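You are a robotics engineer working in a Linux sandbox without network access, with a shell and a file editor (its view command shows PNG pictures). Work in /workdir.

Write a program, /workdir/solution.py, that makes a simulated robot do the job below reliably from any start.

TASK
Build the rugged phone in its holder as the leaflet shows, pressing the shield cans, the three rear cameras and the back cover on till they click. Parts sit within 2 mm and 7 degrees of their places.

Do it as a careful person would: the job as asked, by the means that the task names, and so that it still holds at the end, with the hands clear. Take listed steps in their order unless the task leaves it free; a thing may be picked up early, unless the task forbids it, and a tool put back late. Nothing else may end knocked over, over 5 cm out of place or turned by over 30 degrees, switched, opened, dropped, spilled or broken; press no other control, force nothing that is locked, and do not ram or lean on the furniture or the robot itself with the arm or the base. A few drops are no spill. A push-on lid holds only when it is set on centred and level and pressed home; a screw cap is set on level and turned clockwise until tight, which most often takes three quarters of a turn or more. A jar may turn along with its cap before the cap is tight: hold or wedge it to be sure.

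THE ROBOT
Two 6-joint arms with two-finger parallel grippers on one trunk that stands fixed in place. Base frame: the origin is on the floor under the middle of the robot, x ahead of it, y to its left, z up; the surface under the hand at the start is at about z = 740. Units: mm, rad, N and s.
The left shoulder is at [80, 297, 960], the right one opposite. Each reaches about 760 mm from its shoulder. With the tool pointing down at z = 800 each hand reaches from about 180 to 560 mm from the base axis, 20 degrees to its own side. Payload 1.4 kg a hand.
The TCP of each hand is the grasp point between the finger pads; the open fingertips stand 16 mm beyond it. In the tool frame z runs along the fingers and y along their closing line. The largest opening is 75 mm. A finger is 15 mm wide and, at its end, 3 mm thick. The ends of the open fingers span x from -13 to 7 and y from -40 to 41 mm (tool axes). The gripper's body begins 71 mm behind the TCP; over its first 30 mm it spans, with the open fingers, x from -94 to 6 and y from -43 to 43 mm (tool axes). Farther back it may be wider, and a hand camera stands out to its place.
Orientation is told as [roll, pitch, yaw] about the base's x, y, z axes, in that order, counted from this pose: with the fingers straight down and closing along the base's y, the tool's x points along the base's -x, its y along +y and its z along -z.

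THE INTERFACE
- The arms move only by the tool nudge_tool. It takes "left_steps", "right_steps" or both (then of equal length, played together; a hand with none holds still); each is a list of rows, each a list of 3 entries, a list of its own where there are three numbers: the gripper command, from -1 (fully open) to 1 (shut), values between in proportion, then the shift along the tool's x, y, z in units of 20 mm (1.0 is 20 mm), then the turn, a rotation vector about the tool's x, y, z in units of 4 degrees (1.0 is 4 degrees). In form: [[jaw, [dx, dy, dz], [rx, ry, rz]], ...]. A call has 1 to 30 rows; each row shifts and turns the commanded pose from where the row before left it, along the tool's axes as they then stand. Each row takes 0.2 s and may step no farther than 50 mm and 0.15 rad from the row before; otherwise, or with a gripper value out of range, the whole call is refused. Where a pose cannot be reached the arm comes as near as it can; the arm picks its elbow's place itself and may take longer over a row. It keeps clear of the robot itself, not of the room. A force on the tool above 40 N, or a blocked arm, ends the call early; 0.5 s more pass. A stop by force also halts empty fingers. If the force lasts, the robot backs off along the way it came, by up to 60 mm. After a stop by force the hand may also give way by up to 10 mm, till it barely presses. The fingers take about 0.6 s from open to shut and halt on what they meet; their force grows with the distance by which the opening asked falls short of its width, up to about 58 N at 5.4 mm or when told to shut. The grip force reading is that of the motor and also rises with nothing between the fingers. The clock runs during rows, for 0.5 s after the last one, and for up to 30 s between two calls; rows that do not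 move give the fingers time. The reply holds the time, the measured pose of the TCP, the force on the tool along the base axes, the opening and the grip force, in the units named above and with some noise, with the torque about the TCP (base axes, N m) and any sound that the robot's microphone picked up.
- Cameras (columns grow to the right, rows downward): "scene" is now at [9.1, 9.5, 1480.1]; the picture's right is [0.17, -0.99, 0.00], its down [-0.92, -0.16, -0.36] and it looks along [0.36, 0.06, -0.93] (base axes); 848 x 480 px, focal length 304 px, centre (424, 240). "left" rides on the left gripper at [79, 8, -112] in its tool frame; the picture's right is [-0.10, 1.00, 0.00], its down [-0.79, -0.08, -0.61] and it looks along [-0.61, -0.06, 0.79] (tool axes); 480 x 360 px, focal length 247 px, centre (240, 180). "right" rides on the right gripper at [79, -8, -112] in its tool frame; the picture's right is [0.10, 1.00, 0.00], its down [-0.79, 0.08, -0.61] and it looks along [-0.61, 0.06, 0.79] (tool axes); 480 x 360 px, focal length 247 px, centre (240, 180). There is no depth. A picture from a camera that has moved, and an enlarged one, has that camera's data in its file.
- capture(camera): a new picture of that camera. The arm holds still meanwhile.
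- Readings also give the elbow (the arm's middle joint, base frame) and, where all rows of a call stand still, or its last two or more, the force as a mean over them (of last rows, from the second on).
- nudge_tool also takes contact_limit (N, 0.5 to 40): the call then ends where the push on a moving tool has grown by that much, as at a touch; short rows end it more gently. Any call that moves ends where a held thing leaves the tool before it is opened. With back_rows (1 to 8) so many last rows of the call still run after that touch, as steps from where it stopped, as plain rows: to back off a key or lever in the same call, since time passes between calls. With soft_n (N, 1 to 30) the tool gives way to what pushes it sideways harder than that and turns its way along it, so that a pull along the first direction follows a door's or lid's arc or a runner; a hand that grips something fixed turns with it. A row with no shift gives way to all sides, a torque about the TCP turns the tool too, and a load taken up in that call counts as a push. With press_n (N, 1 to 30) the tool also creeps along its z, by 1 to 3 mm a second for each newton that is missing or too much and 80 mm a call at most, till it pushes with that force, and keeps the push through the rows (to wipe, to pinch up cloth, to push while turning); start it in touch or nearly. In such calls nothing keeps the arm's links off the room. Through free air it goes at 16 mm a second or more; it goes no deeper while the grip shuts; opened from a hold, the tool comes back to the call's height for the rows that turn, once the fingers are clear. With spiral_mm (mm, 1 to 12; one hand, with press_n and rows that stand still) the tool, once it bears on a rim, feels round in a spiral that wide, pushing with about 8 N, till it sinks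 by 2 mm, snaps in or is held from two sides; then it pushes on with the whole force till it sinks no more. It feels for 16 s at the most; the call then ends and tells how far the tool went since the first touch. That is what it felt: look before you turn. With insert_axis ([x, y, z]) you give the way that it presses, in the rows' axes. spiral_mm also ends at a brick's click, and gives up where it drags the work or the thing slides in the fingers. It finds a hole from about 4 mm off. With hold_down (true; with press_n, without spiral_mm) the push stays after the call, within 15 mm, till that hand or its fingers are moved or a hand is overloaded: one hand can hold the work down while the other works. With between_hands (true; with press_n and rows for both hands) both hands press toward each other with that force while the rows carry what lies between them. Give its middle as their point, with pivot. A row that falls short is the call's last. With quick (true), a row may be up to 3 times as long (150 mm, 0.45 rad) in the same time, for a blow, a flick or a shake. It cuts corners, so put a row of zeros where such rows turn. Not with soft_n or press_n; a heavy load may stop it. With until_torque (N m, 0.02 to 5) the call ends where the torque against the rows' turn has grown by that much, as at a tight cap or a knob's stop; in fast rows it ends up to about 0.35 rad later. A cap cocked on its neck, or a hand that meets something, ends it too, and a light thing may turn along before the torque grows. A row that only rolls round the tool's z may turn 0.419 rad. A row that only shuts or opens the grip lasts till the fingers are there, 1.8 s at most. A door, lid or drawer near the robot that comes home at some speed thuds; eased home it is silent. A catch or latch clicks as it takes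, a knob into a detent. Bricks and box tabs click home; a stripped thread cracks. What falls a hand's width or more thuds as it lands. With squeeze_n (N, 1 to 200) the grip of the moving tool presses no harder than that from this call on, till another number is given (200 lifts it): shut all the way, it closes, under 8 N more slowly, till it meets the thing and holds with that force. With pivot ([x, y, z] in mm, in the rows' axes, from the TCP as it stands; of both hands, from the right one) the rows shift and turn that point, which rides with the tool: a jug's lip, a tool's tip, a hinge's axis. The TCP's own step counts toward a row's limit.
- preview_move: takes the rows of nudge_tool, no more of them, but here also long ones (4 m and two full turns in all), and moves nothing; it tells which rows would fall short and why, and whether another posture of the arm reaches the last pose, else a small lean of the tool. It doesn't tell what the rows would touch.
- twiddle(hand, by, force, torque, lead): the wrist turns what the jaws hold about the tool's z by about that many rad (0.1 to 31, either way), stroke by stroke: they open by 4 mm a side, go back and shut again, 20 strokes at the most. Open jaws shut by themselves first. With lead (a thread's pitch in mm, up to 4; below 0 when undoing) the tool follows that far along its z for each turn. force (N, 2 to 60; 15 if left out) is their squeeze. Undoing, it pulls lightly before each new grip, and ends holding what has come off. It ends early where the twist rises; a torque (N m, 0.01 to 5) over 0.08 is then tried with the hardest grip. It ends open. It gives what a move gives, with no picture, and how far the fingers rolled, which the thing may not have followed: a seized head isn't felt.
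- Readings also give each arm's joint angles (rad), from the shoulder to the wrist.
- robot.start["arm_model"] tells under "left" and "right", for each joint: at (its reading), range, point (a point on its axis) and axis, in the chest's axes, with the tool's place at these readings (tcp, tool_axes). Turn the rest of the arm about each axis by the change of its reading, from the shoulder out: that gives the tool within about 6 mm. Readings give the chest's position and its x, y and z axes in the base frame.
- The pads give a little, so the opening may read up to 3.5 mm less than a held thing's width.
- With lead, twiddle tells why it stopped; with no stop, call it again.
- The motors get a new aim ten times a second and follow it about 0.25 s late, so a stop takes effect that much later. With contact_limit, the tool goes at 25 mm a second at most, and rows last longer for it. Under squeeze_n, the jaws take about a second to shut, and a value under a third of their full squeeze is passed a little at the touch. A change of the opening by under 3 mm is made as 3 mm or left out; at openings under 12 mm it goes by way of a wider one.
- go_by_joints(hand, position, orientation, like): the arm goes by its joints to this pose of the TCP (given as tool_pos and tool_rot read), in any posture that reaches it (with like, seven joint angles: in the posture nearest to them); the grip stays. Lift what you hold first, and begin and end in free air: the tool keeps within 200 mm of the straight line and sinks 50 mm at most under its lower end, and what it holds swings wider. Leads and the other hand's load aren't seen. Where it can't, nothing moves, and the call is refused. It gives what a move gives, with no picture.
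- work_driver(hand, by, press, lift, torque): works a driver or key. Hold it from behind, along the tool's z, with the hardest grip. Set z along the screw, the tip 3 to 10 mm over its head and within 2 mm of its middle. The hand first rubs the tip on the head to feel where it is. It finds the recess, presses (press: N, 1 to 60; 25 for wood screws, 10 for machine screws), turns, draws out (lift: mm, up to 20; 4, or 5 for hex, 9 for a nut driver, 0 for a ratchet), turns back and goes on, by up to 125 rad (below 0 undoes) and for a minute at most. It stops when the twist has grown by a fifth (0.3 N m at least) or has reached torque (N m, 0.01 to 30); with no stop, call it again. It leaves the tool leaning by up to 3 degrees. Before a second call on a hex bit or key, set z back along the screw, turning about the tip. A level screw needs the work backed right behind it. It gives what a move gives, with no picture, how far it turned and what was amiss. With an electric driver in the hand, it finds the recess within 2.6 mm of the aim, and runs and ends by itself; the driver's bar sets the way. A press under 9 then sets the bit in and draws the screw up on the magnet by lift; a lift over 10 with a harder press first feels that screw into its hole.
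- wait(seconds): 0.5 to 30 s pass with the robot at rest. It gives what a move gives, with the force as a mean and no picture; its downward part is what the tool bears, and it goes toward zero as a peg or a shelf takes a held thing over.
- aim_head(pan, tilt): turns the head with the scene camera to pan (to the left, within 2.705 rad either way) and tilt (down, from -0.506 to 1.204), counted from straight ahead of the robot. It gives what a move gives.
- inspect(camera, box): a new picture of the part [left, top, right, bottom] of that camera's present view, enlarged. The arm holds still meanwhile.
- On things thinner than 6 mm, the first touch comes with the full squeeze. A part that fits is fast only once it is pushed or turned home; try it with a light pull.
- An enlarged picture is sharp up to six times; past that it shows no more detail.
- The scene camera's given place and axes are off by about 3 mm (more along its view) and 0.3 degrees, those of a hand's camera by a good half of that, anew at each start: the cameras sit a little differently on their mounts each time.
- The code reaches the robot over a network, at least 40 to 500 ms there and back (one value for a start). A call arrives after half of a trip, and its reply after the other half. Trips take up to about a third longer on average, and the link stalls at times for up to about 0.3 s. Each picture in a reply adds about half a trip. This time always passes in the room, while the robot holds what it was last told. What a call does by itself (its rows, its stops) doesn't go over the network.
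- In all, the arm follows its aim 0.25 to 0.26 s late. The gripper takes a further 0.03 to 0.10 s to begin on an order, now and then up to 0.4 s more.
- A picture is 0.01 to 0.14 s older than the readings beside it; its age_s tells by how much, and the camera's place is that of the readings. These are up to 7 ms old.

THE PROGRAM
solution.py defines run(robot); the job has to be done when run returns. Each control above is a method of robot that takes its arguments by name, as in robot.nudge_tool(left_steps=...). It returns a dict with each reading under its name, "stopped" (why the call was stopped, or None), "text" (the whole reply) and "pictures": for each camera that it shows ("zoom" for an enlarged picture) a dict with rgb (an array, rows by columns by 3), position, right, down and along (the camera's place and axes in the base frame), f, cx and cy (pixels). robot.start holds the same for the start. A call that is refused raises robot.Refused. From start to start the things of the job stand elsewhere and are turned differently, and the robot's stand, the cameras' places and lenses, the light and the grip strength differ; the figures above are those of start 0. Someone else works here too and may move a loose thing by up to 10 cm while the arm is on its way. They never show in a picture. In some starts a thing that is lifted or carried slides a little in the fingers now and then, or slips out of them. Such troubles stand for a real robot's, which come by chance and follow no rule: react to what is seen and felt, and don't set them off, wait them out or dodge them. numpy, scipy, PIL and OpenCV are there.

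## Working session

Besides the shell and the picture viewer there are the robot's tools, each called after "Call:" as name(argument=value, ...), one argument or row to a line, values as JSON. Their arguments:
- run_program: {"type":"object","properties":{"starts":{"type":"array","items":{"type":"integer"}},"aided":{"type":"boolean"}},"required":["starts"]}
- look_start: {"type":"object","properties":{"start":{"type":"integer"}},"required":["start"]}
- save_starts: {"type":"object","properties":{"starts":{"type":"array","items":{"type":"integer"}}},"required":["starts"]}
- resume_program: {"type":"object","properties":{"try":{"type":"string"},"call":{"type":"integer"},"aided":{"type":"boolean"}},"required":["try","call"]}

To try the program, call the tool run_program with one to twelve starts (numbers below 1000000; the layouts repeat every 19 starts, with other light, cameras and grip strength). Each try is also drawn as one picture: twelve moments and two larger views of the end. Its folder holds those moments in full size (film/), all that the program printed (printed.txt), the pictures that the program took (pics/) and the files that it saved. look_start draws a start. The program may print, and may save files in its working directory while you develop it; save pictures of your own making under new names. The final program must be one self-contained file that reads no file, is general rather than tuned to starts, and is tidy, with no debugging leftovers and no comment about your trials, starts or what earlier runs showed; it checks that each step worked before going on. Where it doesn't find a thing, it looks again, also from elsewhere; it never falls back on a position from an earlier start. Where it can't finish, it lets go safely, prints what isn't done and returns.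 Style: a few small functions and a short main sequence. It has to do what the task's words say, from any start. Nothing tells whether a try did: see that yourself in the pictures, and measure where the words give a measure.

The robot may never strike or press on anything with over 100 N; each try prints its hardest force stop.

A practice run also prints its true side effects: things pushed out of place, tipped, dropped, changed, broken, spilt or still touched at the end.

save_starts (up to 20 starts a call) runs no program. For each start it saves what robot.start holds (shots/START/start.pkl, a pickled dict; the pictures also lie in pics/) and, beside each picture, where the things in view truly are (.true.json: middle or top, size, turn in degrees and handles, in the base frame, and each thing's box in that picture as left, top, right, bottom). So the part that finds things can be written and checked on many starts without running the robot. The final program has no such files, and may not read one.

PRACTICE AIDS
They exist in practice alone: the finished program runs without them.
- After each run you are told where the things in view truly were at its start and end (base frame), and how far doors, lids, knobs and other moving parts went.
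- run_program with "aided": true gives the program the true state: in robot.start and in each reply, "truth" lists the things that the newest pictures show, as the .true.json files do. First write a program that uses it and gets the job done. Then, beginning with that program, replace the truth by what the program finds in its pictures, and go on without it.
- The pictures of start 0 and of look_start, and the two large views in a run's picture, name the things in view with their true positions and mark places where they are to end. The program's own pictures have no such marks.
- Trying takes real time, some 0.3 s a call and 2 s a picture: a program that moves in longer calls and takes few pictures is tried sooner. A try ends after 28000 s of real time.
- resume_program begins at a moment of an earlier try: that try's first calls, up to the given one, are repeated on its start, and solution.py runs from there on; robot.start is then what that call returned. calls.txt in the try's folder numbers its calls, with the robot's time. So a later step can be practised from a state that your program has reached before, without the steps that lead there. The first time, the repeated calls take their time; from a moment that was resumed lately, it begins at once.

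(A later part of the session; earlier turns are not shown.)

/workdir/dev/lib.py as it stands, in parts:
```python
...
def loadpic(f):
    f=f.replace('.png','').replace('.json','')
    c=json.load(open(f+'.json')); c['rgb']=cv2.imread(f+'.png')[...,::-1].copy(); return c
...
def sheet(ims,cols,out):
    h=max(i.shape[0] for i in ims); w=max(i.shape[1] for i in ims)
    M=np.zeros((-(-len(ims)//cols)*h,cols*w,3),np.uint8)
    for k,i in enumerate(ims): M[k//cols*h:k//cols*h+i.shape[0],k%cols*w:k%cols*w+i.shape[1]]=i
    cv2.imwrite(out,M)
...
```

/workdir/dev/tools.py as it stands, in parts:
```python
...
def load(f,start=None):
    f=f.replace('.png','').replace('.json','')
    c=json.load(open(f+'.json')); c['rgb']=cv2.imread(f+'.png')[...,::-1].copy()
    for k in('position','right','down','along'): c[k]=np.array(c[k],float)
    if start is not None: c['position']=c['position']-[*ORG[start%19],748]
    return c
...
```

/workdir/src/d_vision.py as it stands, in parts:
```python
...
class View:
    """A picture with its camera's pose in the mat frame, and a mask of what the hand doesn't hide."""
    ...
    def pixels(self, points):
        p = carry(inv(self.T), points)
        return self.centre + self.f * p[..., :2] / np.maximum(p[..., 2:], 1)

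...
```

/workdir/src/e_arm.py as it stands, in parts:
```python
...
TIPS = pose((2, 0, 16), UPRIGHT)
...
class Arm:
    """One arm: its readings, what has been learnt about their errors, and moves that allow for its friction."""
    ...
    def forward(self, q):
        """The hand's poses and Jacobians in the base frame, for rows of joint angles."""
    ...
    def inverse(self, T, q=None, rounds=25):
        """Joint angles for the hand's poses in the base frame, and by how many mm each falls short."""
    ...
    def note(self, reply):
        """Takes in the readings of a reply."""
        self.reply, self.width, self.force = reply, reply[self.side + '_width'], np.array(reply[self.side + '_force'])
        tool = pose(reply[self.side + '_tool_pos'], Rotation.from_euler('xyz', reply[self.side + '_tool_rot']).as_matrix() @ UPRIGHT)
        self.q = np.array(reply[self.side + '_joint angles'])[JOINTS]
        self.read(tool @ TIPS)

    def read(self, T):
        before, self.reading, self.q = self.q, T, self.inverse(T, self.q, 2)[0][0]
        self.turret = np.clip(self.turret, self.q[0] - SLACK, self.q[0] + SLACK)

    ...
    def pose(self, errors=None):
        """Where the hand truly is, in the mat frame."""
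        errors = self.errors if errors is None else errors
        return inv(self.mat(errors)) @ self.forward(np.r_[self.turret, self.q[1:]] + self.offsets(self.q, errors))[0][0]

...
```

View /workdir/start0/pics/000_scene.png

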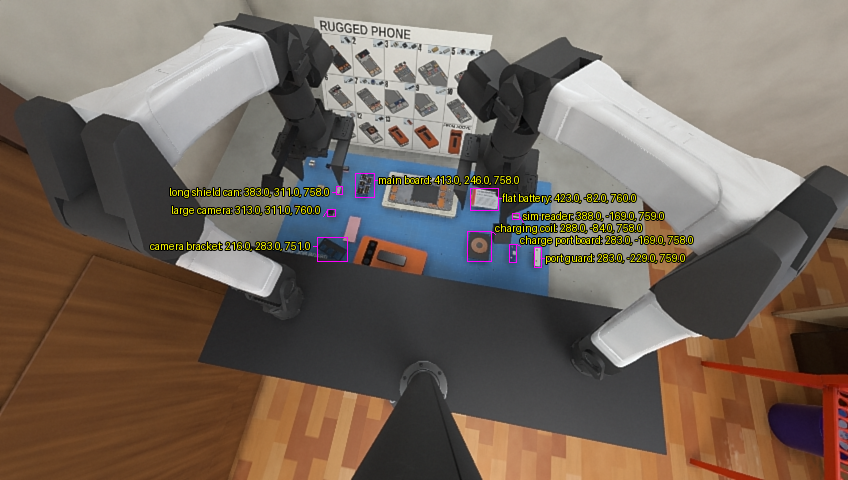

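```bash
cd /workdir && ls start0/pics shots/0 shots/0/pics runs/013_start10 runs/010_start10 | head -80; cat dev/t3.py; cat dev/t4.py | head -40; cat dev/reach.py
```

```text
runs/010_start10:
film
film.png
pics
printed.txt
solution.py

runs/013_start10:
calls.txt
film
film.png
log.pkl
pics
printed.txt
solution.py

shots/0:
pics
start.pkl

shots/0/pics:
000_left.json
000_left.png
000_left.true.json
000_right.json
000_right.png
000_right.true.json
000_scene.json
000_scene.png
000_scene.true.json

start0/pics:
000_left.json
000_left.png
000_right.json
000_right.png
000_scene.json
000_scene.png
exec(open('/workdir/dev/lib.py').read())
sys.path.insert(0,'dev'); from kin import Kin,R0
from scipy.optimize import least_squares
th=kit_things()
for s in (10,3):
    log=pickle.load(open(f'runs/009_start{s}/log.pkl','rb'))
    st=pickle.load(open(f'shots/{s}/start.pkl','rb')); side=log[0]['side']; K=Kin(st,side)
    q=np.array([l['r'][side+'_joint angles'] for l in log])[:,[0,1,3,4,5,6]]
    p,R,J=K.fk(q)
    Tr=[pose(l['r'][side+'_tool_pos'],Rotation.from_euler('xyz',l['r'][side+'_tool_rot']).as_matrix()@R0) for l in log]
    d=np.array([step_of(inv(pose(a,b))@T) for a,b,T in zip(p,R,Tr)])*[1,1,1,57,57,57]
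    print('fk vs read',d.mean(0),d.std(0))
    d=np.array([step_of(inv(T)@camera_pose(l['c'])) for l,T in zip(log,Tr)])*[1,1,1,57,57,57]
    print('cam in tool',d.mean(0),d.std(0))
    print(q[:3], log[0]['r'][side+'_tool_pos'], log[0]['r'][side+'_tool_rot'],log[0]['c']['f'],log[0]['c']['position'])
    W=pose(-log[0]['O'])
    def pred(x):
        out=[]
        for l,j,T in zip(log,J,Tr):
            g=j[2]/300   # lever of a load at the TCP
            e=j@(x[:6]+np.r_[0,x[12:15],0,0]*g)
            Tt=pose(T[:3,3]+e[:3]+x[15:18],Rotation.from_rotvec(e[3:]).as_matrix()@T[:3,:3])
            out.append(W@Tt@inv(T)@camera_pose(l['c'])@step_pose(x[6:12]))
        return out
    F=pose((0,-20,150))
    def res(x,raw=False):
        r=np.array([step_of(inv(a@F)@l['T']@F) for a,l in zip(pred(x),log)])*[1,1,1,57,57,57]
        if raw: return r
        return np.r_[(r*[1,1,1,2,2,2]*np.array([l['sh']>.55 for l in log])[:,None]).ravel(),x[:6]/.05,x[6:9]/2,x[9:12]/.003,x[12:15]/.02,x[15:]/2]
    x=np.zeros(18)
    for it in range(2):
        x=least_squares(res,x,loss='soft_l1').x
        for l,T in zip(log,pred(x)):
            v=View(l['c'],T); v.free[175:]=0
            l['sh']=place_camera([v],th,[],0,spread=(3,3,3,1,1,1),rounds=(6,4,3)); l['T']=v.T
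    print(np.degrees(x[:6]),x[6:9],np.degrees(x[9:15]),x[15:])
    r=res(x,True); print(r.std(0))
    for l,a in zip(log,r): print(l['n'][:8],round(l['sh'],2),a)
    pickle.dump(log,open(f'dev/log{s}.pkl','wb'))
exec(open('/workdir/dev/lib.py').read())
sys.path.insert(0,'dev'); from kin import Kin,R0
th=kit_things()
for s in (10,3):
    log=pickle.load(open(f'runs/011_start{s}/log.pkl','rb'))
    side=log[0]['side']; W=pose(-log[0]['O']); C=None
    for l in log:
        Tc=W@camera_pose(l['c'])
        v=View(l['c'],Tc if C is None else Tc@C); v.free[170:]=0
        l['sh']=place_camera([v],th,[],45 if C is None or l['n']!='fr' else 0,rounds=(8,4,3,3)); l['T']=v.T; C=inv(Tc)@v.T
    pickle.dump(log,open(f'dev/fr{s}.pkl','wb'))
    print([round(l['sh'],2) for l in log[::4]])
import sys; sys.path.insert(0,'dev')
from kin import *; from tools import ORG
st=pickle.load(open('shots/0/start.pkl','rb'))
K={s:Kin(st,s) for s in('left','right')}
# name: src, dst, turn needed (+-90 ok both), allowed dst tool yaw classes (0 = closing along y, 90 = closing along x)
P={'board':((3,160),(0,47.5),0,[0]),'phones':((43,322),(-25.5,73.5),0,[0,90]),'ear':((43,225),(0.5,73.5),90,[0,90]),'selfie':((43,275),(26.5,73.5),0,[0,90]),
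'lcan':((-27,225),(-15,37),0,[0,90]),'scan':((-27,275),(17,37),90,[0,90]),'camL':((-97,225),(-22,54),0,[0,90]),'camM':((-97,275),(0,54),0,[0,90]),'camS':((-97,322),(22,54),0,[0,90]),
'spk':((43,-255),(-20.5,-56.5),0,[0,90]),'vib':((43,-315),(5.5,-56.5),0,[0,90]),'sim':((-22,-255),(26.5,-56.5),90,[0,90]),'port':((-127,-255),(0,-73),0,[0,90]),'guard':((-127,-315),(0,-73),0,[0,90]),
'antF':((-12,-315),(32.5,13.5),0,[0,90]),'antN':((-57,-315),(-32,-34),0,[0,90]),'bat':((13,-168),(0,-10),0,[90]),'coil':((-122,-170),(0,-10),0,[0,90]),'cover':((-150,0),(0,0),0,[90])}
tilts=[0,-10,10,15,20,25,30,35,40,45,50]
def ok(side,xy,yaw,z):
    R=np.array([toolR(yaw,t) for t in tilts]*2)
    tip=np.array([[*xy,z]]*len(tilts)+[[*xy,z+30]]*len(tilts))
    p=tip-R[:,:,2]*14
    q,e=K[side].ik(p,R)
    good=(e<.5)&(q[:,2]>0.55)&((q-K[side].lo).min(1)>.06)&((K[side].hi-q).min(1)>.06)
    return good[:len(tilts)]&good[len(tilts):]
def first(g): 
    i=np.flatnonzero(g); return tilts[i[0]] if len(i) else None
for s in (1,12,2,17,9,14,11,0):
    O=np.array(ORG[s]); print('start',s,O)
    for n,(a,b,turn,cl) in P.items():
        out=[]
        for side in('left','right'):
            for yaw in(0,90,-90):
                if abs(yaw) not in cl: continue
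                d=ok(side,O+b,yaw,768)
                if not d.any(): continue
                best=None
                for y0 in ([yaw] if not turn else [yaw-90,yaw+90]):
                    t=first(ok(side,O+a,y0,758)&d)
                    if t is not None and (best is None or t<best): best=t
                out.append(f"{side[0]}{yaw}:{first(d)}/{best}")
        print('  ',n,' '.join(out))
```

```bash
cd /workdir && cat dev/kin.py | head -40; ls runs/013_start10/pics | head -50; cat dev/e7.py; python3 -c "
import pickle
for f in ('dev/fr10.pkl',):
    L=pickle.load(open(f,'rb')); print(len(L),L[0].keys(),[ (l['n'],round(l['r'][l['side']+'_width'])) for l in L])
"
```

```text
import numpy as np, pickle
from scipy.spatial.transform import Rotation as Rot
R0=np.diag([-1.,1,-1])
def pose(p=(0,0,0),rotation=np.eye(3)):
    T=np.eye(4); T[:3,:3]=rotation; T[:3,3]=p; return T
class Kin:
    def __init__(s,start,side):
        m=start['arm_model'][side]; use=[0,1,3,4,5,6]
        chest=np.array(start['chest position'])
        s.at=np.array(m['at'])[use]; s.lo,s.hi=np.array(m['range'])[use].T
        s.pt=np.array(m['point'])[use]+[0,0,960]; s.ax=np.array(m['axis'])[use]
        s.ax/=np.linalg.norm(s.ax,axis=1)[:,None]
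        s.T0=pose(np.array(m['tcp'])+[0,0,960],Rot.from_matrix(np.array(m['tool_axes']).T).as_matrix())
    def fk(s,q):
        q=np.atleast_2d(q); n=len(q)
        R=np.tile(np.eye(3),(n,1,1)); t=np.zeros((n,3)); A=[];P=[]
        for i in range(6):
            A.append(R@s.ax[i]); P.append(R@s.pt[i]+t)
            R=R@Rot.from_rotvec(np.outer(q[:,i]-s.at[i],s.ax[i])).as_matrix()
            t=P[-1]-R@s.pt[i]
        p=R@s.T0[:3,3]+t
        J=np.stack([np.hstack([np.cross(a,p-c),a]) for a,c in zip(A,P)],-1)
        return p,R@s.T0[:3,:3],J
    def ik(s,p,R,q0=None,it=40):
        p=np.atleast_2d(p); n=len(p); R=np.broadcast_to(R,(n,3,3))
        if q0 is None:
            az=np.arctan2(p[:,1]-s.pt[0,1],p[:,0]-s.pt[0,0]); sg=np.sign(s.ax[0,2])
            yaw=np.arctan2(-R[:,0,1],R[:,1,1])
            q=np.stack([az*sg,0*az+.8,0*az+1.3,0*az+1,0*az+1.57,np.clip((yaw-az)*np.sign(s.ax[5,2]),-2,2)],1)
        else: q=np.array(np.broadcast_to(q0,(n,6)))
        W=np.array([1,1,1,200,200,200.])
        for k in range(it):
            pp,RR,J=s.fk(q)
            e=np.hstack([p-pp,Rot.from_matrix(R@RR.transpose(0,2,1)).as_rotvec()])*W
            J=J*W[:,None]
            d=np.linalg.solve(J.transpose(0,2,1)@J+np.eye(6)*4,(J.transpose(0,2,1)@e[...,None]))[...,0]
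            d/=np.maximum(1,np.abs(d).max(1)/.3)[:,None]
            q=np.clip(q+d,s.lo,s.hi)
        return q,np.linalg.norm(e,axis=1)
def toolR(yaw,tilt): return Rot.from_euler('yz',[-tilt,yaw],degrees=True).as_matrix()@R0
000_left.json
000_left.png
000_right.json
000_right.png
000_scene.json
000_scene.png
005_right.json
005_right.png
006_zoom.json
006_zoom.png
007_zoom.json
007_zoom.png
011_left.json
011_left.png
012_zoom.json
012_zoom.png
013_zoom.json
013_zoom.png
014_zoom.json
014_zoom.png
015_zoom.json
015_zoom.png
016_zoom.json
016_zoom.png
017_zoom.json
017_zoom.png
020_left.json
020_left.png
021_zoom.json
021_zoom.png
022_zoom.json
022_zoom.png
023_zoom.json
023_zoom.png
024_zoom.json
024_zoom.png
025_zoom.json
025_zoom.png
026_zoom.json
026_zoom.png
029_left.json
029_left.png
030_zoom.json
030_zoom.png
031_zoom.json
031_zoom.png
032_zoom.json
032_zoom.png
035_left.json
035_left.png
def kit_things(skip=()):
    return [(BOARD,np.eye(4)),(FRAME,np.eye(4))]+[(SHAPES[n],flat(k[0],k[1],FOAM,k[2])) for n,k in KIT.items() if n in SHAPES and n not in skip and n!='camera bracket']
def run(robot):
    t={x['name']:x for x in robot.start['truth']}
    O=np.array([410,86,748.]); br=np.array([209,226,751.])-O
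    W=pose(-O); th=kit_things()
    L=Arm(robot,'left'); R=Arm(robot,'right')
    log=[]
    L.go([380,120,900],toolR(-30,0))
    Rt=toolR(60,40); R.go(np.array([265,-79,920])-Rt@[79,-8,-112],Rt,hold=2)
    for jaw in (1,):
        L.jaw=jaw; L.go(L.p,L.R,hold=5)
        c=R.cam(); u=proj(c,L.p)
        log.append(dict(n='finger',c=c,zs=[R.cam([u[0]-h,u[1]-h*.75-d,u[0]+h,u[1]+h*.75-d]) for h,d in ((40,0),(100,40))],r=L.r))
    R.go([200,-300,1000]); L.jaw=-1
    C=None
    for yaw,tilt in [(0,-15),(0,20),(-90,0),(60,-5)]:
      for n,x,y,pts in [('top',0,55,[(26,73,17),(0,73,17),(-25,73,17),(31,36,20),(-31,36,20),(32,13,17)]),('bot',0,-50,[(26,-56,17),(0,-56,17),(-20,-56,17),(17,-72,20),(-12,-72,20),(-32,-34,17)]),('board',3,160,[(26,160,10),(3,160,10),(-20,160,10)]),('bracket',*br[:2],[br]),('cover',-142,30,[(-142,55,10),(-142,0,10)]),('cover',-142,-30,[(-142,-55,10)])]:
        if n=='bot' and yaw==60: continue
        Rt=toolR(yaw,tilt); p=O+[x,y,60]+Rt[:,0]*(-20)
        if p[0]<300 and abs(yaw)<70: Rt=toolR(180 if yaw==0 and tilt>0 else -120 if yaw==0 else 100,0); p=O+[x,y,60]+Rt[:,0]*(-20)
        if abs(yaw_of(pose(p,Rt@R0)))>170: Rt=toolR(-150,10); p=O+[x,y,60]+Rt[:,0]*(-20)
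        try: L.go(p,Rt,hold=2)
        except robot.Refused as e: print(e); continue
        c=L.cam(); Tc=W@camera_pose(c); v=View(c,Tc if C is None else Tc@C); v.free[175:]=0
        sh=place_camera([v],th,[],45,rounds=(10,6,4,3))
        if sh>.6: C=inv(Tc)@v.T
        zs=[]
        for P in pts:
            u=v.pixels(np.array(P,float)); h=90 if n in('bracket','cover') else 40
            u=np.clip(u,[h,h*.75],[480-h,360-h*.75]); zs.append(L.cam([u[0]-h,u[1]-h*.75,u[0]+h,u[1]+h*.75]))
        log.append(dict(n=n,side='left',r={k:x for k,x in L.r.items() if k not in('pictures','truth')},c=c,zs=zs,T=v.T,sh=sh,O=O))
        print(n,round(sh,2),L.r['stopped'],end='|')
    pickle.dump(log,open('log.pkl','wb'))Traceback (most recent call last):
  File "<string>", line 4, in <module>
    L=pickle.load(open(f,'rb')); print(len(L),L[0].keys(),[ (l['n'],round(l['r'][l['side']+'_width'])) for l in L])
                                                                          ~~~~~~^^^^^^^^^^^^^^^^^^^^
KeyError: 'left_width'
```

```bash
cd /workdir && python3 -c "
exec(open('dev/lib.py').read())
L=pickle.load(open('dev/fr10.pkl','rb')); print(len(L),L[0].keys(), L[0]['r'].keys() if 'r' in L[0] else '',[l['n'] for l in L][-16:])
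ims=[cv2.imread('runs/013_start10/pics/%s.png'%n) for n in ('005_right','006_zoom','007_zoom','011_left')]
print([i.shape for i in ims])
ims=[cv2.resize(i,(800,600)) for i in ims]
sheet(ims,2,'v/a.png')
"
```

```text
130 dict_keys(['n', 'side', 'r', 'r0', 'c', 'cmd', 'O', 'q', 'sh', 'T']) dict_keys(['stopped', 'text', 'taken']) ['touch', 'touch', 'touch', 'touch', 'touch', 'touch', 'touch', 'touch', 'touch', 'touch', 'touch', 'touch', 'touch', 'touch', 'touch', 'touch']
[(360, 480, 3), (360, 480, 3), (360, 480, 3), (360, 480, 3)]
```

View /workdir/v/a.png

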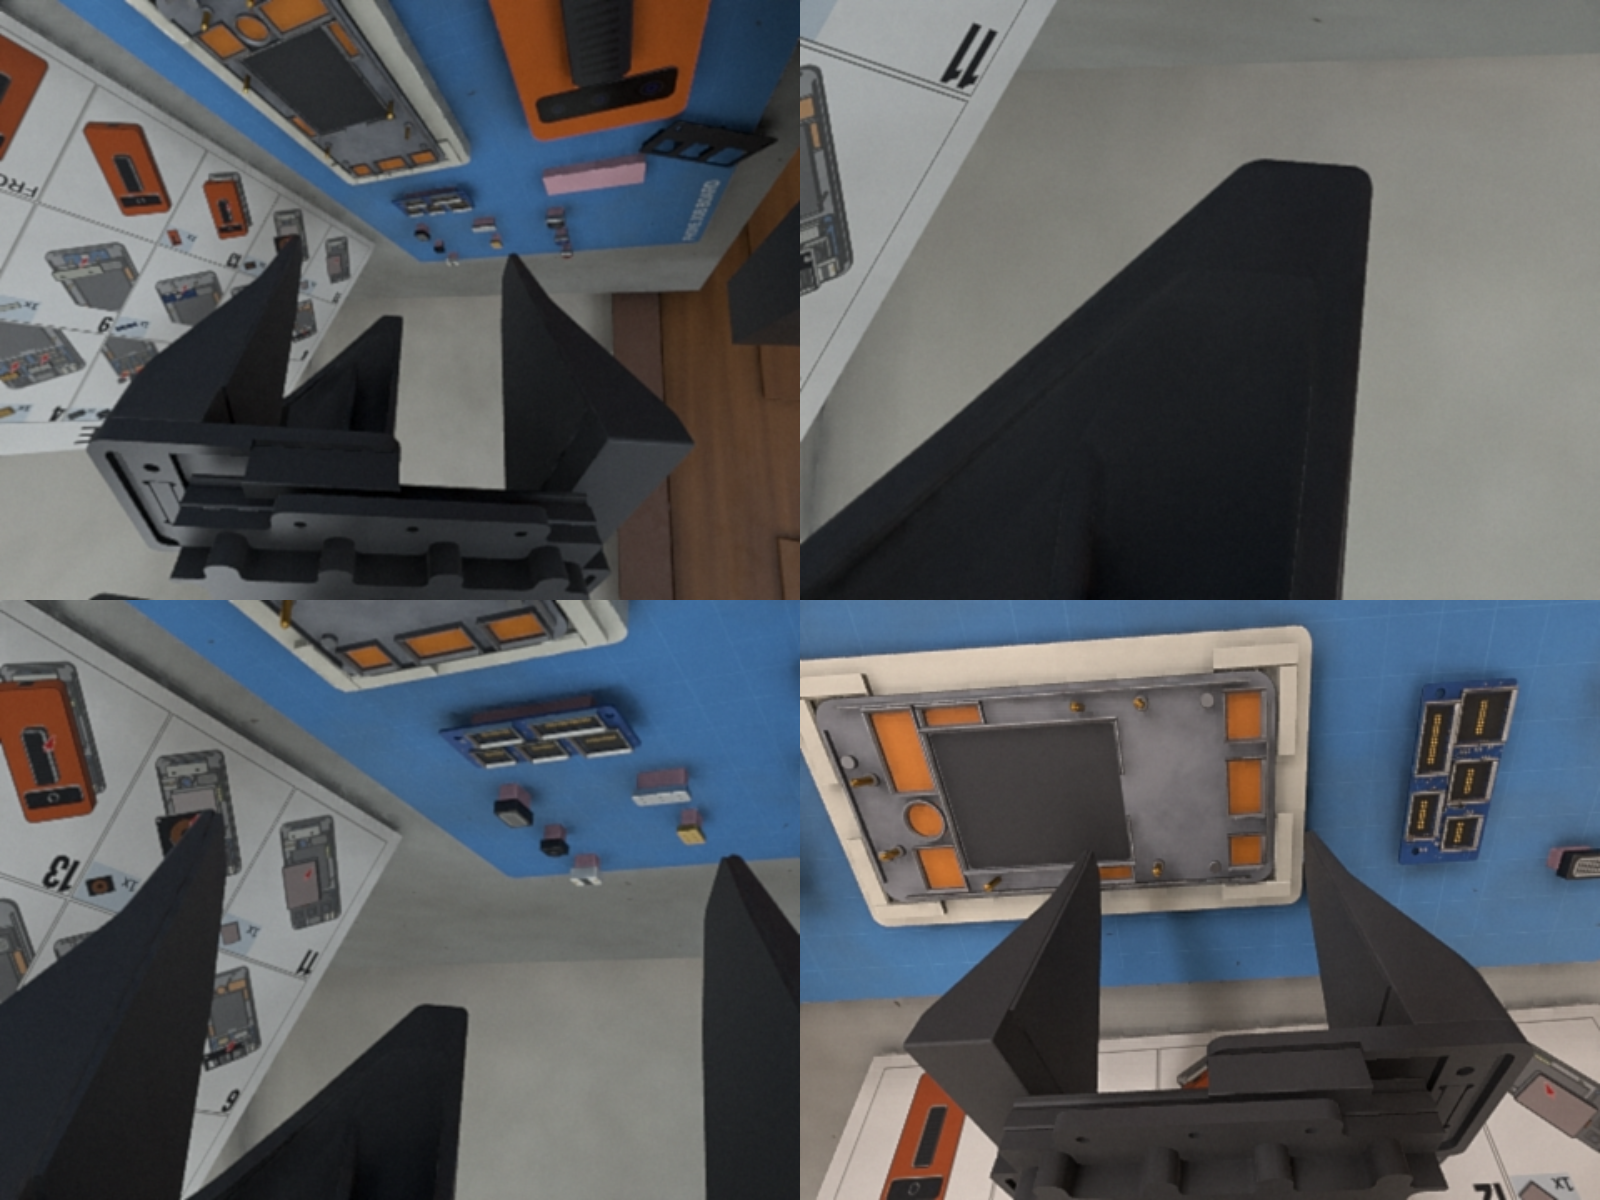

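```bash
cd /workdir && cat > dev/t11.py <<'EOF'
exec(open('/workdir/dev/lib.py').read())
ims=[]
for side,f in (('left','runs/013_start10/pics/011_left'),('right','runs/013_start10/pics/005_right')):
    st=pickle.load(open('shots/10/start.pkl','rb'))
    class Rb: start=st
    A=Arm(Rb,side); print(np.round(A.camera,3))
    v=View(loadpic(f),A.camera)   # world = hand frame
    im=cv2.resize((255*(v.rgb/255)**.6).astype(np.uint8)[...,::-1],None,fx=3,fy=3,interpolation=cv2.INTER_CUBIC)
    for s in (-1,1):
        for z in (0,10,20,30,40,50,60,70,80):
            for t in (0,5,10,15,20,25,30):
                u=v.pixels(np.array([-5,s*(37.5+t),z])); cv2.circle(im,tuple(np.rint((u+.5)*3).astype(int)),2,(0,255,0) if t%10 else (0,0,255),-1)
            u=v.pixels(np.array([5+z,s*(37.5),z])); cv2.circle(im,tuple(np.rint((u+.5)*3).astype(int)),2,(0,255,255),-1)
    ims.append(im[350:])
sheet(ims,1,'v/a.png')
EOF
python3 dev/t11.py
```

```text
[[  0.1    0.79   0.61 -76.39]
 [  0.99  -0.08  -0.06  10.  ]
 [ -0.     0.61  -0.79 128.16]
 [  0.     0.     0.     1.  ]]
[[ -0.1    0.79   0.61 -77.36]
 [  0.99   0.08   0.06  -7.72]
 [ -0.     0.61  -0.79 127.74]
 [  0.     0.     0.     1.  ]]
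```

View /workdir/v/a.png

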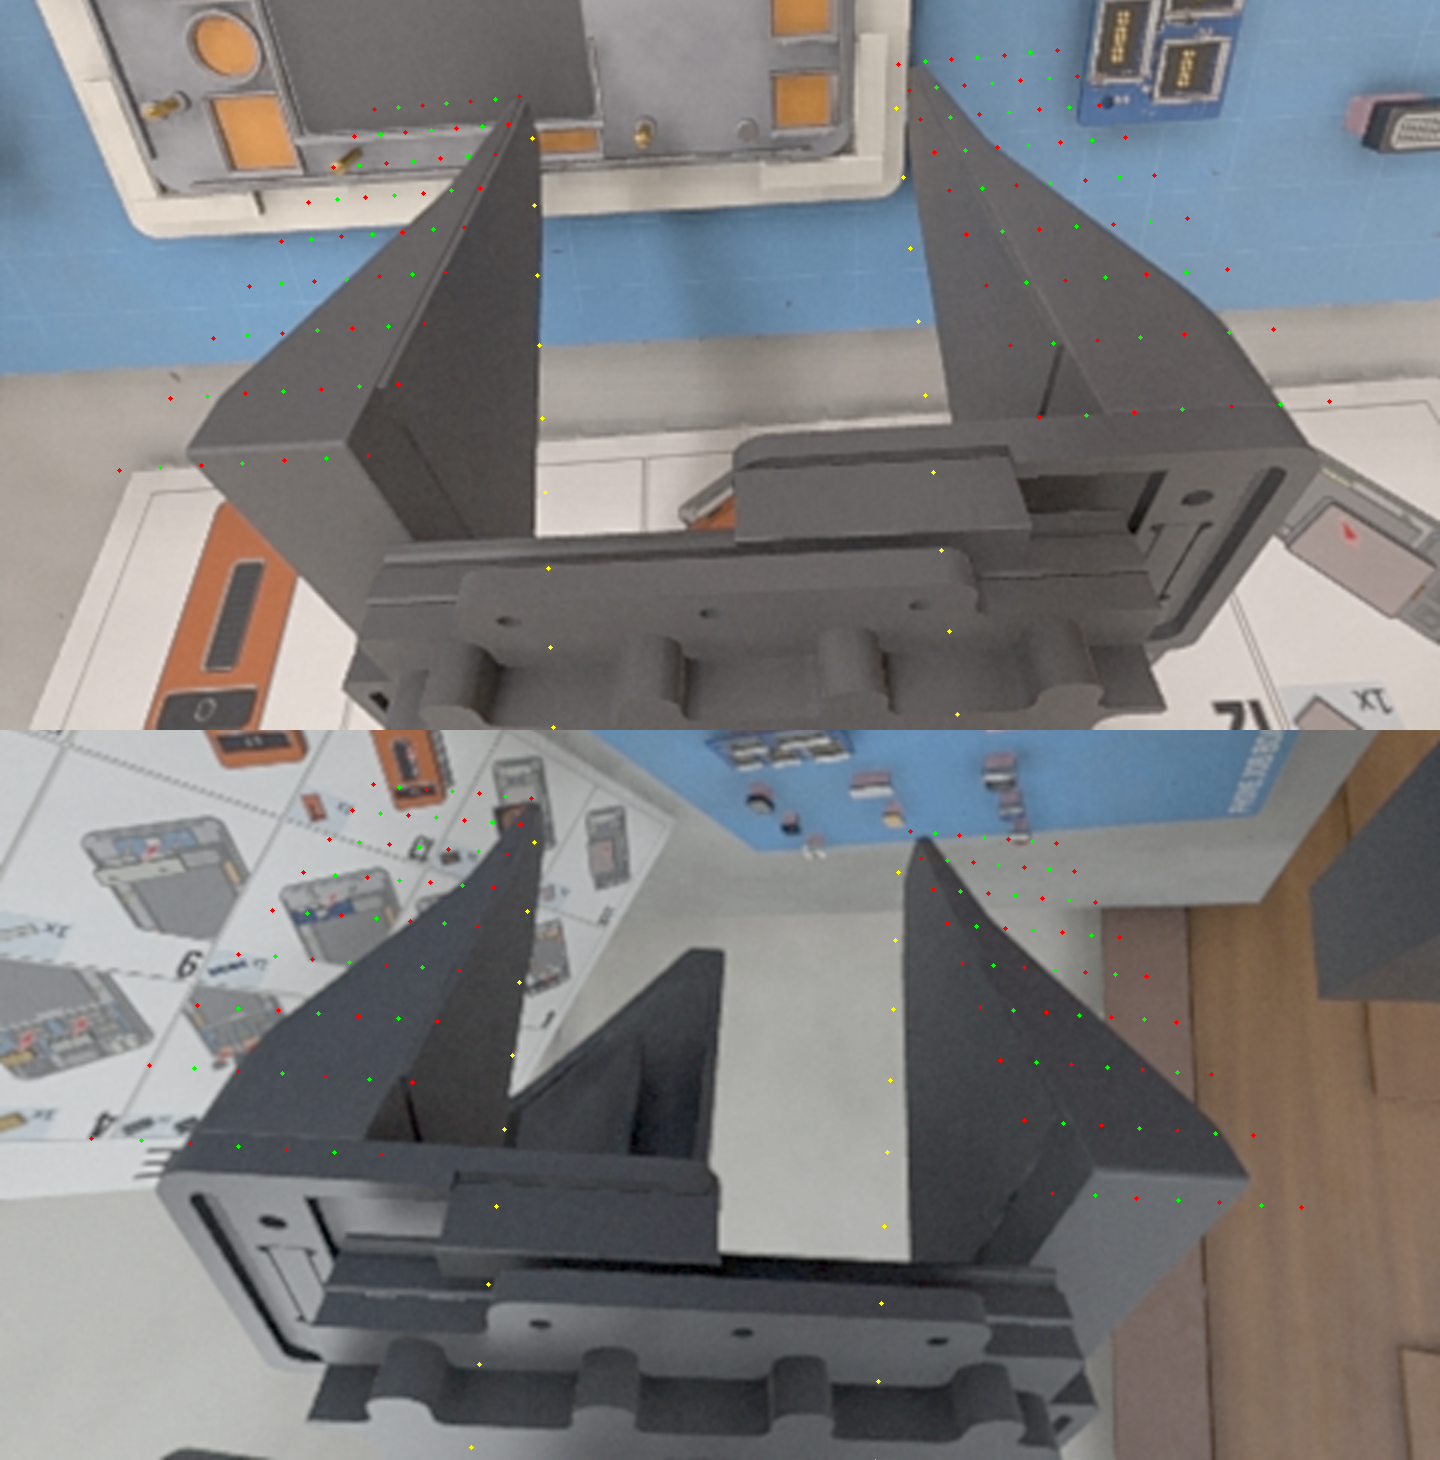

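```bash
cd /workdir && cat dev/e5.py; cat > dev/t12.py <<'EOF'
exec(open('/workdir/dev/lib.py').read())
for s in (10,3):
    L=pickle.load(open(f'dev/fr{s}.pkl','rb')); st=pickle.load(open(f'shots/{s}/start.pkl','rb'))
    side=L[0]['side']
    class Rb: start=st
    A=Arm(Rb,side); X=[];Y=[];G=[]
    print(type(L[0]['cmd']),np.shape(L[0]['cmd'][0]),L[0]['r0'].keys())
    for l in L:
        r=l['r0']; A.note(r); 
        p,R=l['cmd']
        qc=A.inverse(pose(p,R)@TIPS,A.q)[0][0]
        J=A.forward(A.q)[1][0]
        F=np.array(r[side+'_force']); M=np.array(r[side+'_wrist_torque'])*1000+np.cross(np.array(r[side+'_tool_pos'])-A.reading[:3,3],F)
        X.append(qc-A.q); Y.append(J.T@np.r_[F,M]/1000); G.append(J[2])
    X,Y,G=map(np.array,(X,Y,G))
    for j in range(6):
        B=np.c_[X[:,j],np.ones(len(X))]; c=np.linalg.lstsq(B,Y[:,j],rcond=None)[0]
        print(j,c,'rms Nm',(B@c-Y[:,j]).std().round(3),'range mrad',(X[:,j].min()*1000).round(1),(X[:,j].max()*1000).round(1))
EOF
python3 dev/t12.py
```

```text
def kit_things(skip=()):
    return [(BOARD,np.eye(4)),(FRAME,np.eye(4))]+[(SHAPES[n],flat(k[0],k[1],FOAM,k[2])) for n,k in KIT.items() if n in SHAPES and n not in skip and n!='camera bracket']
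def run(robot):
    t={x['name']:x for x in robot.start['truth']}
    O=np.array(t['earpiece']['centre'])-[43,225,0]; O[2]=748
    W=pose(-O); th=kit_things()
    L=Arm(robot,'left'); R=Arm(robot,'right')
    log=[]
    left=O[1]>50
    A,B=(L,R) if left else (R,L)
    K=Kin(robot.start,A.side)
    B.go([200,-450 if left else 450,1000])
    A.jaw=0.5
    def shot(tag,**k):
        r=robot.capture(camera=A.side); c=r['pictures'][A.side]
        log.append(dict(n=tag,side=A.side,r={k:x for k,x in r.items() if k not in('pictures','truth')},r0={k:x for k,x in A.r.items() if k not in('pictures','truth')},c=c,cmd=pose(A.p,A.R),O=O,**k))
    Rt=toolR(0,8); p=O+[25,0,75]
    A.go(p,Rt,hold=2)
    q0=K.ik(p,Rt)[0][0]
    tri=lambda k: 2*abs((k/60)%1*2-1)-1
    amp=np.array([.02,.025,.025,.02,.02,.02])
    for k in range(90):
        q=q0+amp*np.array([tri(k+ph) for ph in (0,10,40,20,30,50)])
        pp,RR,_=K.fk(q); A.go(pp[0],RR[0]); shot('fr',q=q)
    for tilt,roll in [(0,0),(-15,0),(10,0),(20,0),(30,0),(40,0),(5,12),(5,-12)]:
        Rt=toolR(0,tilt)@turn('x',roll)
        A.go(O+[15,-10,60]-Rt[:,2]*16,Rt,hold=1)
        for z in (25,15,5,0,-5):
            A.go(O+[15,-10,z]-Rt[:,2]*16,Rt,step=4,hold=2); shot('touch',tilt=tilt,roll=roll,zc=z)
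        A.go(O+[15,-10,60]-Rt[:,2]*16,Rt,step=10)
    pickle.dump(log,open('log.pkl','wb'))
<class 'numpy.ndarray'> (4,) dict_keys(['stopped', 'text', 'clock', 'left_tool_pos', 'left_tool_rot', 'left_force', 'left_wrist_torque', 'left_width', 'left_gripper_force', 'left_joint angles', 'left_elbow', 'right_tool_pos', 'right_tool_rot', 'right_force', 'right_wrist_torque', 'right_width', 'right_gripper_force', 'right_joint angles', 'right_elbow', "left joints allow a turn about the tool's z of", 'chest position', 'chest axes', 'head pan, tilt'])Traceback (most recent call last):
  File "/workdir/dev/t12.py", line 10, in <module>
    p,R=l['cmd']
    ^^^
ValueError: too many values to unpack (expected 2)
```

```bash
cd /workdir && sed -i "s/        p,R=l\['cmd'\]//; s/pose(p,R)@TIPS/l['cmd']@TIPS/" dev/t12.py && python3 dev/t12.py
```

```text
<class 'numpy.ndarray'> (4,) dict_keys(['stopped', 'text', 'clock', 'left_tool_pos', 'left_tool_rot', 'left_force', 'left_wrist_torque', 'left_width', 'left_gripper_force', 'left_joint angles', 'left_elbow', 'right_tool_pos', 'right_tool_rot', 'right_force', 'right_wrist_torque', 'right_width', 'right_gripper_force', 'right_joint angles', 'right_elbow', "left joints allow a turn about the tool's z of", 'chest position', 'chest axes', 'head pan, tilt'])
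0 [-17.51  -0.03] rms Nm 0.253 range mrad -7.1 7.1
1 [-43.93  -0.12] rms Nm 0.771 range mrad -18.8 64.8
2 [-24.68  -0.27] rms Nm 0.744 range mrad -53.7 18.9
3 [-2.82  0.06] rms Nm 0.508 range mrad -44.8 37.4
4 [-9.98 -0.  ] rms Nm 0.109 range mrad -36.5 14.2
5 [-4.62 -0.  ] rms Nm 0.063 range mrad -6.4 14.3
<class 'numpy.ndarray'> (4,) dict_keys(['stopped', 'text', 'clock', 'left_tool_pos', 'left_tool_rot', 'left_force', 'left_wrist_torque', 'left_width', 'left_gripper_force', 'left_joint angles', 'left_elbow', 'right_tool_pos', 'right_tool_rot', 'right_force', 'right_wrist_torque', 'right_width', 'right_gripper_force', 'right_joint angles', 'right_elbow', "right joints allow a turn about the tool's z of", 'chest position', 'chest axes'])
0 [-15.54  -0.04] rms Nm 0.286 range mrad -24.4 6.0
1 [-11.98  -0.12] rms Nm 0.824 range mrad -15.3 209.5
2 [-0.38 -0.19] rms Nm 0.751 range mrad -300.0 8.0
3 [ 2.47 -0.04] rms Nm 0.642 range mrad -36.7 191.4
4 [-0.21 -0.02] rms Nm 0.123 range mrad -80.6 12.6
5 [0.79 0.  ] rms Nm 0.08 range mrad -32.6 19.3
```

```bash
cd /workdir && cat >> dev/t12.py <<'EOF'
    if s==10:
        for l,x,y in list(zip(L,X,Y))[90:]:
            if l['zc'] in (25,-5): print(l['tilt'],l['zc'],(x*1000).round(),y.round(2),l['r0']['left_force'],l['r0']['left_wrist_torque'])
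        for l,x,y in list(zip(L,X,Y))[:90:6]: print((x*1000).round(),y.round(2))
EOF
python3 dev/t12.py | sed -n 8,40p
```

```text
0 25 [ 2.  9.  7.  0. -9.  5.] [-0.45 -0.35 -0.19  0.04  0.16 -0.02] [0.6, 0.8, 0.9] [0.03, 0.03, 0.02]
0 -5 [  3.  44.  19. -45.  -7.   7.] [-0.24 -4.31 -2.56 -0.14 -0.12  0.04] [1.8, -0.5, 9.6] [-0.02, -0.03, 0.02]
-15 25 [ -6.  42. -50.  31. -14.  -5.] [ 0.03 -0.42  0.11  0.47  0.02 -0.02] [-1.3, 0.7, 1.6] [0.05, -0.03, 0.0]
-15 -5 [ -3.  65. -27. -10.  -3.  -2.] [-0.18 -2.86 -1.51  0.06 -0.18  0.06] [1.8, -0.7, 6.0] [0.01, -0.05, 0.03]
10 25 [  1.  23. -13.  15.   2.   5.] [-0.08 -0.24  0.14  0.28 -0.06 -0.04] [-0.7, 0.7, 1.1] [-0.05, 0.09, -0.02]
10 -5 [ -1.  54.  -1. -28.  -0.   4.] [-0.19 -3.04 -1.04  0.62 -0.04 -0.02] [-1.6, 1.4, 8.7] [0.03, 0.15, 0.04]
20 25 [-2. 14. -6. 11. -2. -0.] [-0.51 -0.16  0.11  0.19  0.22 -0.09] [0.1, 1.4, 0.8] [0.04, 0.04, -0.02]
20 -5 [ -2.  57.   4. -37.  -2.   1.] [ 0.23 -4.16 -1.76  0.28  0.05 -0.06] [-2.4, 0.8, 11.7] [0.13, 0.11, 0.02]
30 25 [  1.  14. -12.  19.  -0.   1.] [ 0.05 -0.25 -0.07  0.04 -0.02 -0.02] [-0.3, 0.1, 0.8] [0.0, 0.03, -0.02]
30 -5 [ -5.  61.   2. -32. -20.   1.] [ 0.05 -4.51 -1.19  0.47  0.41 -0.13] [-5.1, 2.8, 14.2] [0.15, 0.14, 0.09]
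40 25 [-3.  6. -8. 22. -6. -1.] [-0.55 -0.1  -0.06 -0.01  0.22 -0.04] [0.8, 1.0, 0.3] [0.01, 0.02, 0.01]
40 -5 [ -4.  47.  -1.  37. -36.  14.] [ 0.45 -3.54 -0.77 -0.12  0.3  -0.08] [-5.3, 2.2, 11.0] [-0.05, 0.04, -0.04]
5 25 [ -4.  21. -17.  26. -12.  -5.] [-0.07 -0.48 -0.36 -0.07 -0.02  0.04] [0.4, -0.1, 1.1] [0.02, 0.03, 0.02]
5 -5 [ -0.  58.  -3. -26.   3.  -4.] [-0.38 -3.8  -1.28  0.75 -0.2   0.02] [-1.9, 2.2, 11.0] [0.19, 0.13, 0.0]
5 25 [  2.  20. -18.  26.   3.   7.] [-0.36 -0.06 -0.07 -0.03  0.1  -0.03] [0.6, 0.6, 0.1] [-0.03, 0.03, 0.0]
5 -5 [  2.  57.  -2. -25.   2.   7.] [-0.14 -3.32 -1.27  0.65  0.02 -0.09] [-0.9, 0.9, 8.6] [-0.1, 0.07, 0.02]
[ 5. 15. -8. -6. -4.  4.] [ 0.21  0.31  0.58  0.4  -0.03 -0.02]
[-1.  4.  1.  4.  2.  7.] [ 0.24 -0.43 -0.6  -0.34 -0.13  0.05]
[-6. -7.  2.  2.  1.  2.] [ 0.1  -0.05 -0.08 -0.07 -0.06  0.03]
[ -4. -13.   0.   9.  11.  -3.] [-0.13 -0.24 -0.89 -0.72 -0.    0.09]
[-2. -9. -3. -1.  9. -1.] [ 0.7   0.46  0.78  0.48 -0.3   0.01]
[-5.  0. -8.  4.  6. -1.] [ 0.26  0.04  0.11  0.11 -0.16  0.12]
[ -1.  12. -19.  13.  -2.  -4.] [-0.07 -0.12 -0.53 -0.44  0.03  0.05]
[ 5.  8. -8.  1. -5. -2.] [-0.18  0.42  1.09  0.83  0.1  -0.08]
[ 6. 10. -9. -2. -6.  4.] [ 0.01  0.22  0.96  0.83  0.04 -0.07]
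[ 4.  3.  2. -8. -9.  2.] [-0.11 -0.32 -0.49 -0.29  0.08 -0.01]
[ 3. -6. 11. -9. -8.  2.] [-0.07  0.36  0.46  0.26  0.07 -0.04]
[ -4. -16.   9.  -9.  -2.   2.] [ 0.05  0.42  0.22 -0.01 -0.01 -0.01]
[ -6. -17.   9.  -4.   4.   3.] [-0.64 -0.58 -1.79 -1.41  0.24  0.07]
[ -4. -12.   1.   5.   8.  -2.] [ 0.13 -0.22 -0.88 -0.71 -0.07  0.09]
[-5. -5. -6.  3.  7. -5.] [ 0.22  0.15  0.15  0.06 -0.16  0.05]
<class 'numpy.ndarray'> (4,) dict_keys(['stopped', 'text', 'clock', 'left_tool_pos', 'left_tool_rot', 'left_force', 'left_wrist_torque', 'left_width', 'left_gripper_force', 'left_joint angles', 'left_elbow', 'right_tool_pos', 'right_tool_rot', 'right_force', 'right_wrist_torque', 'right_width', 'right_gripper_force', 'right_joint angles', 'right_elbow', "right joints allow a turn about the tool's z of", 'chest position', 'chest axes'])
0 [-15.54  -0.04] rms Nm 0.286 range mrad -24.4 6.0
```

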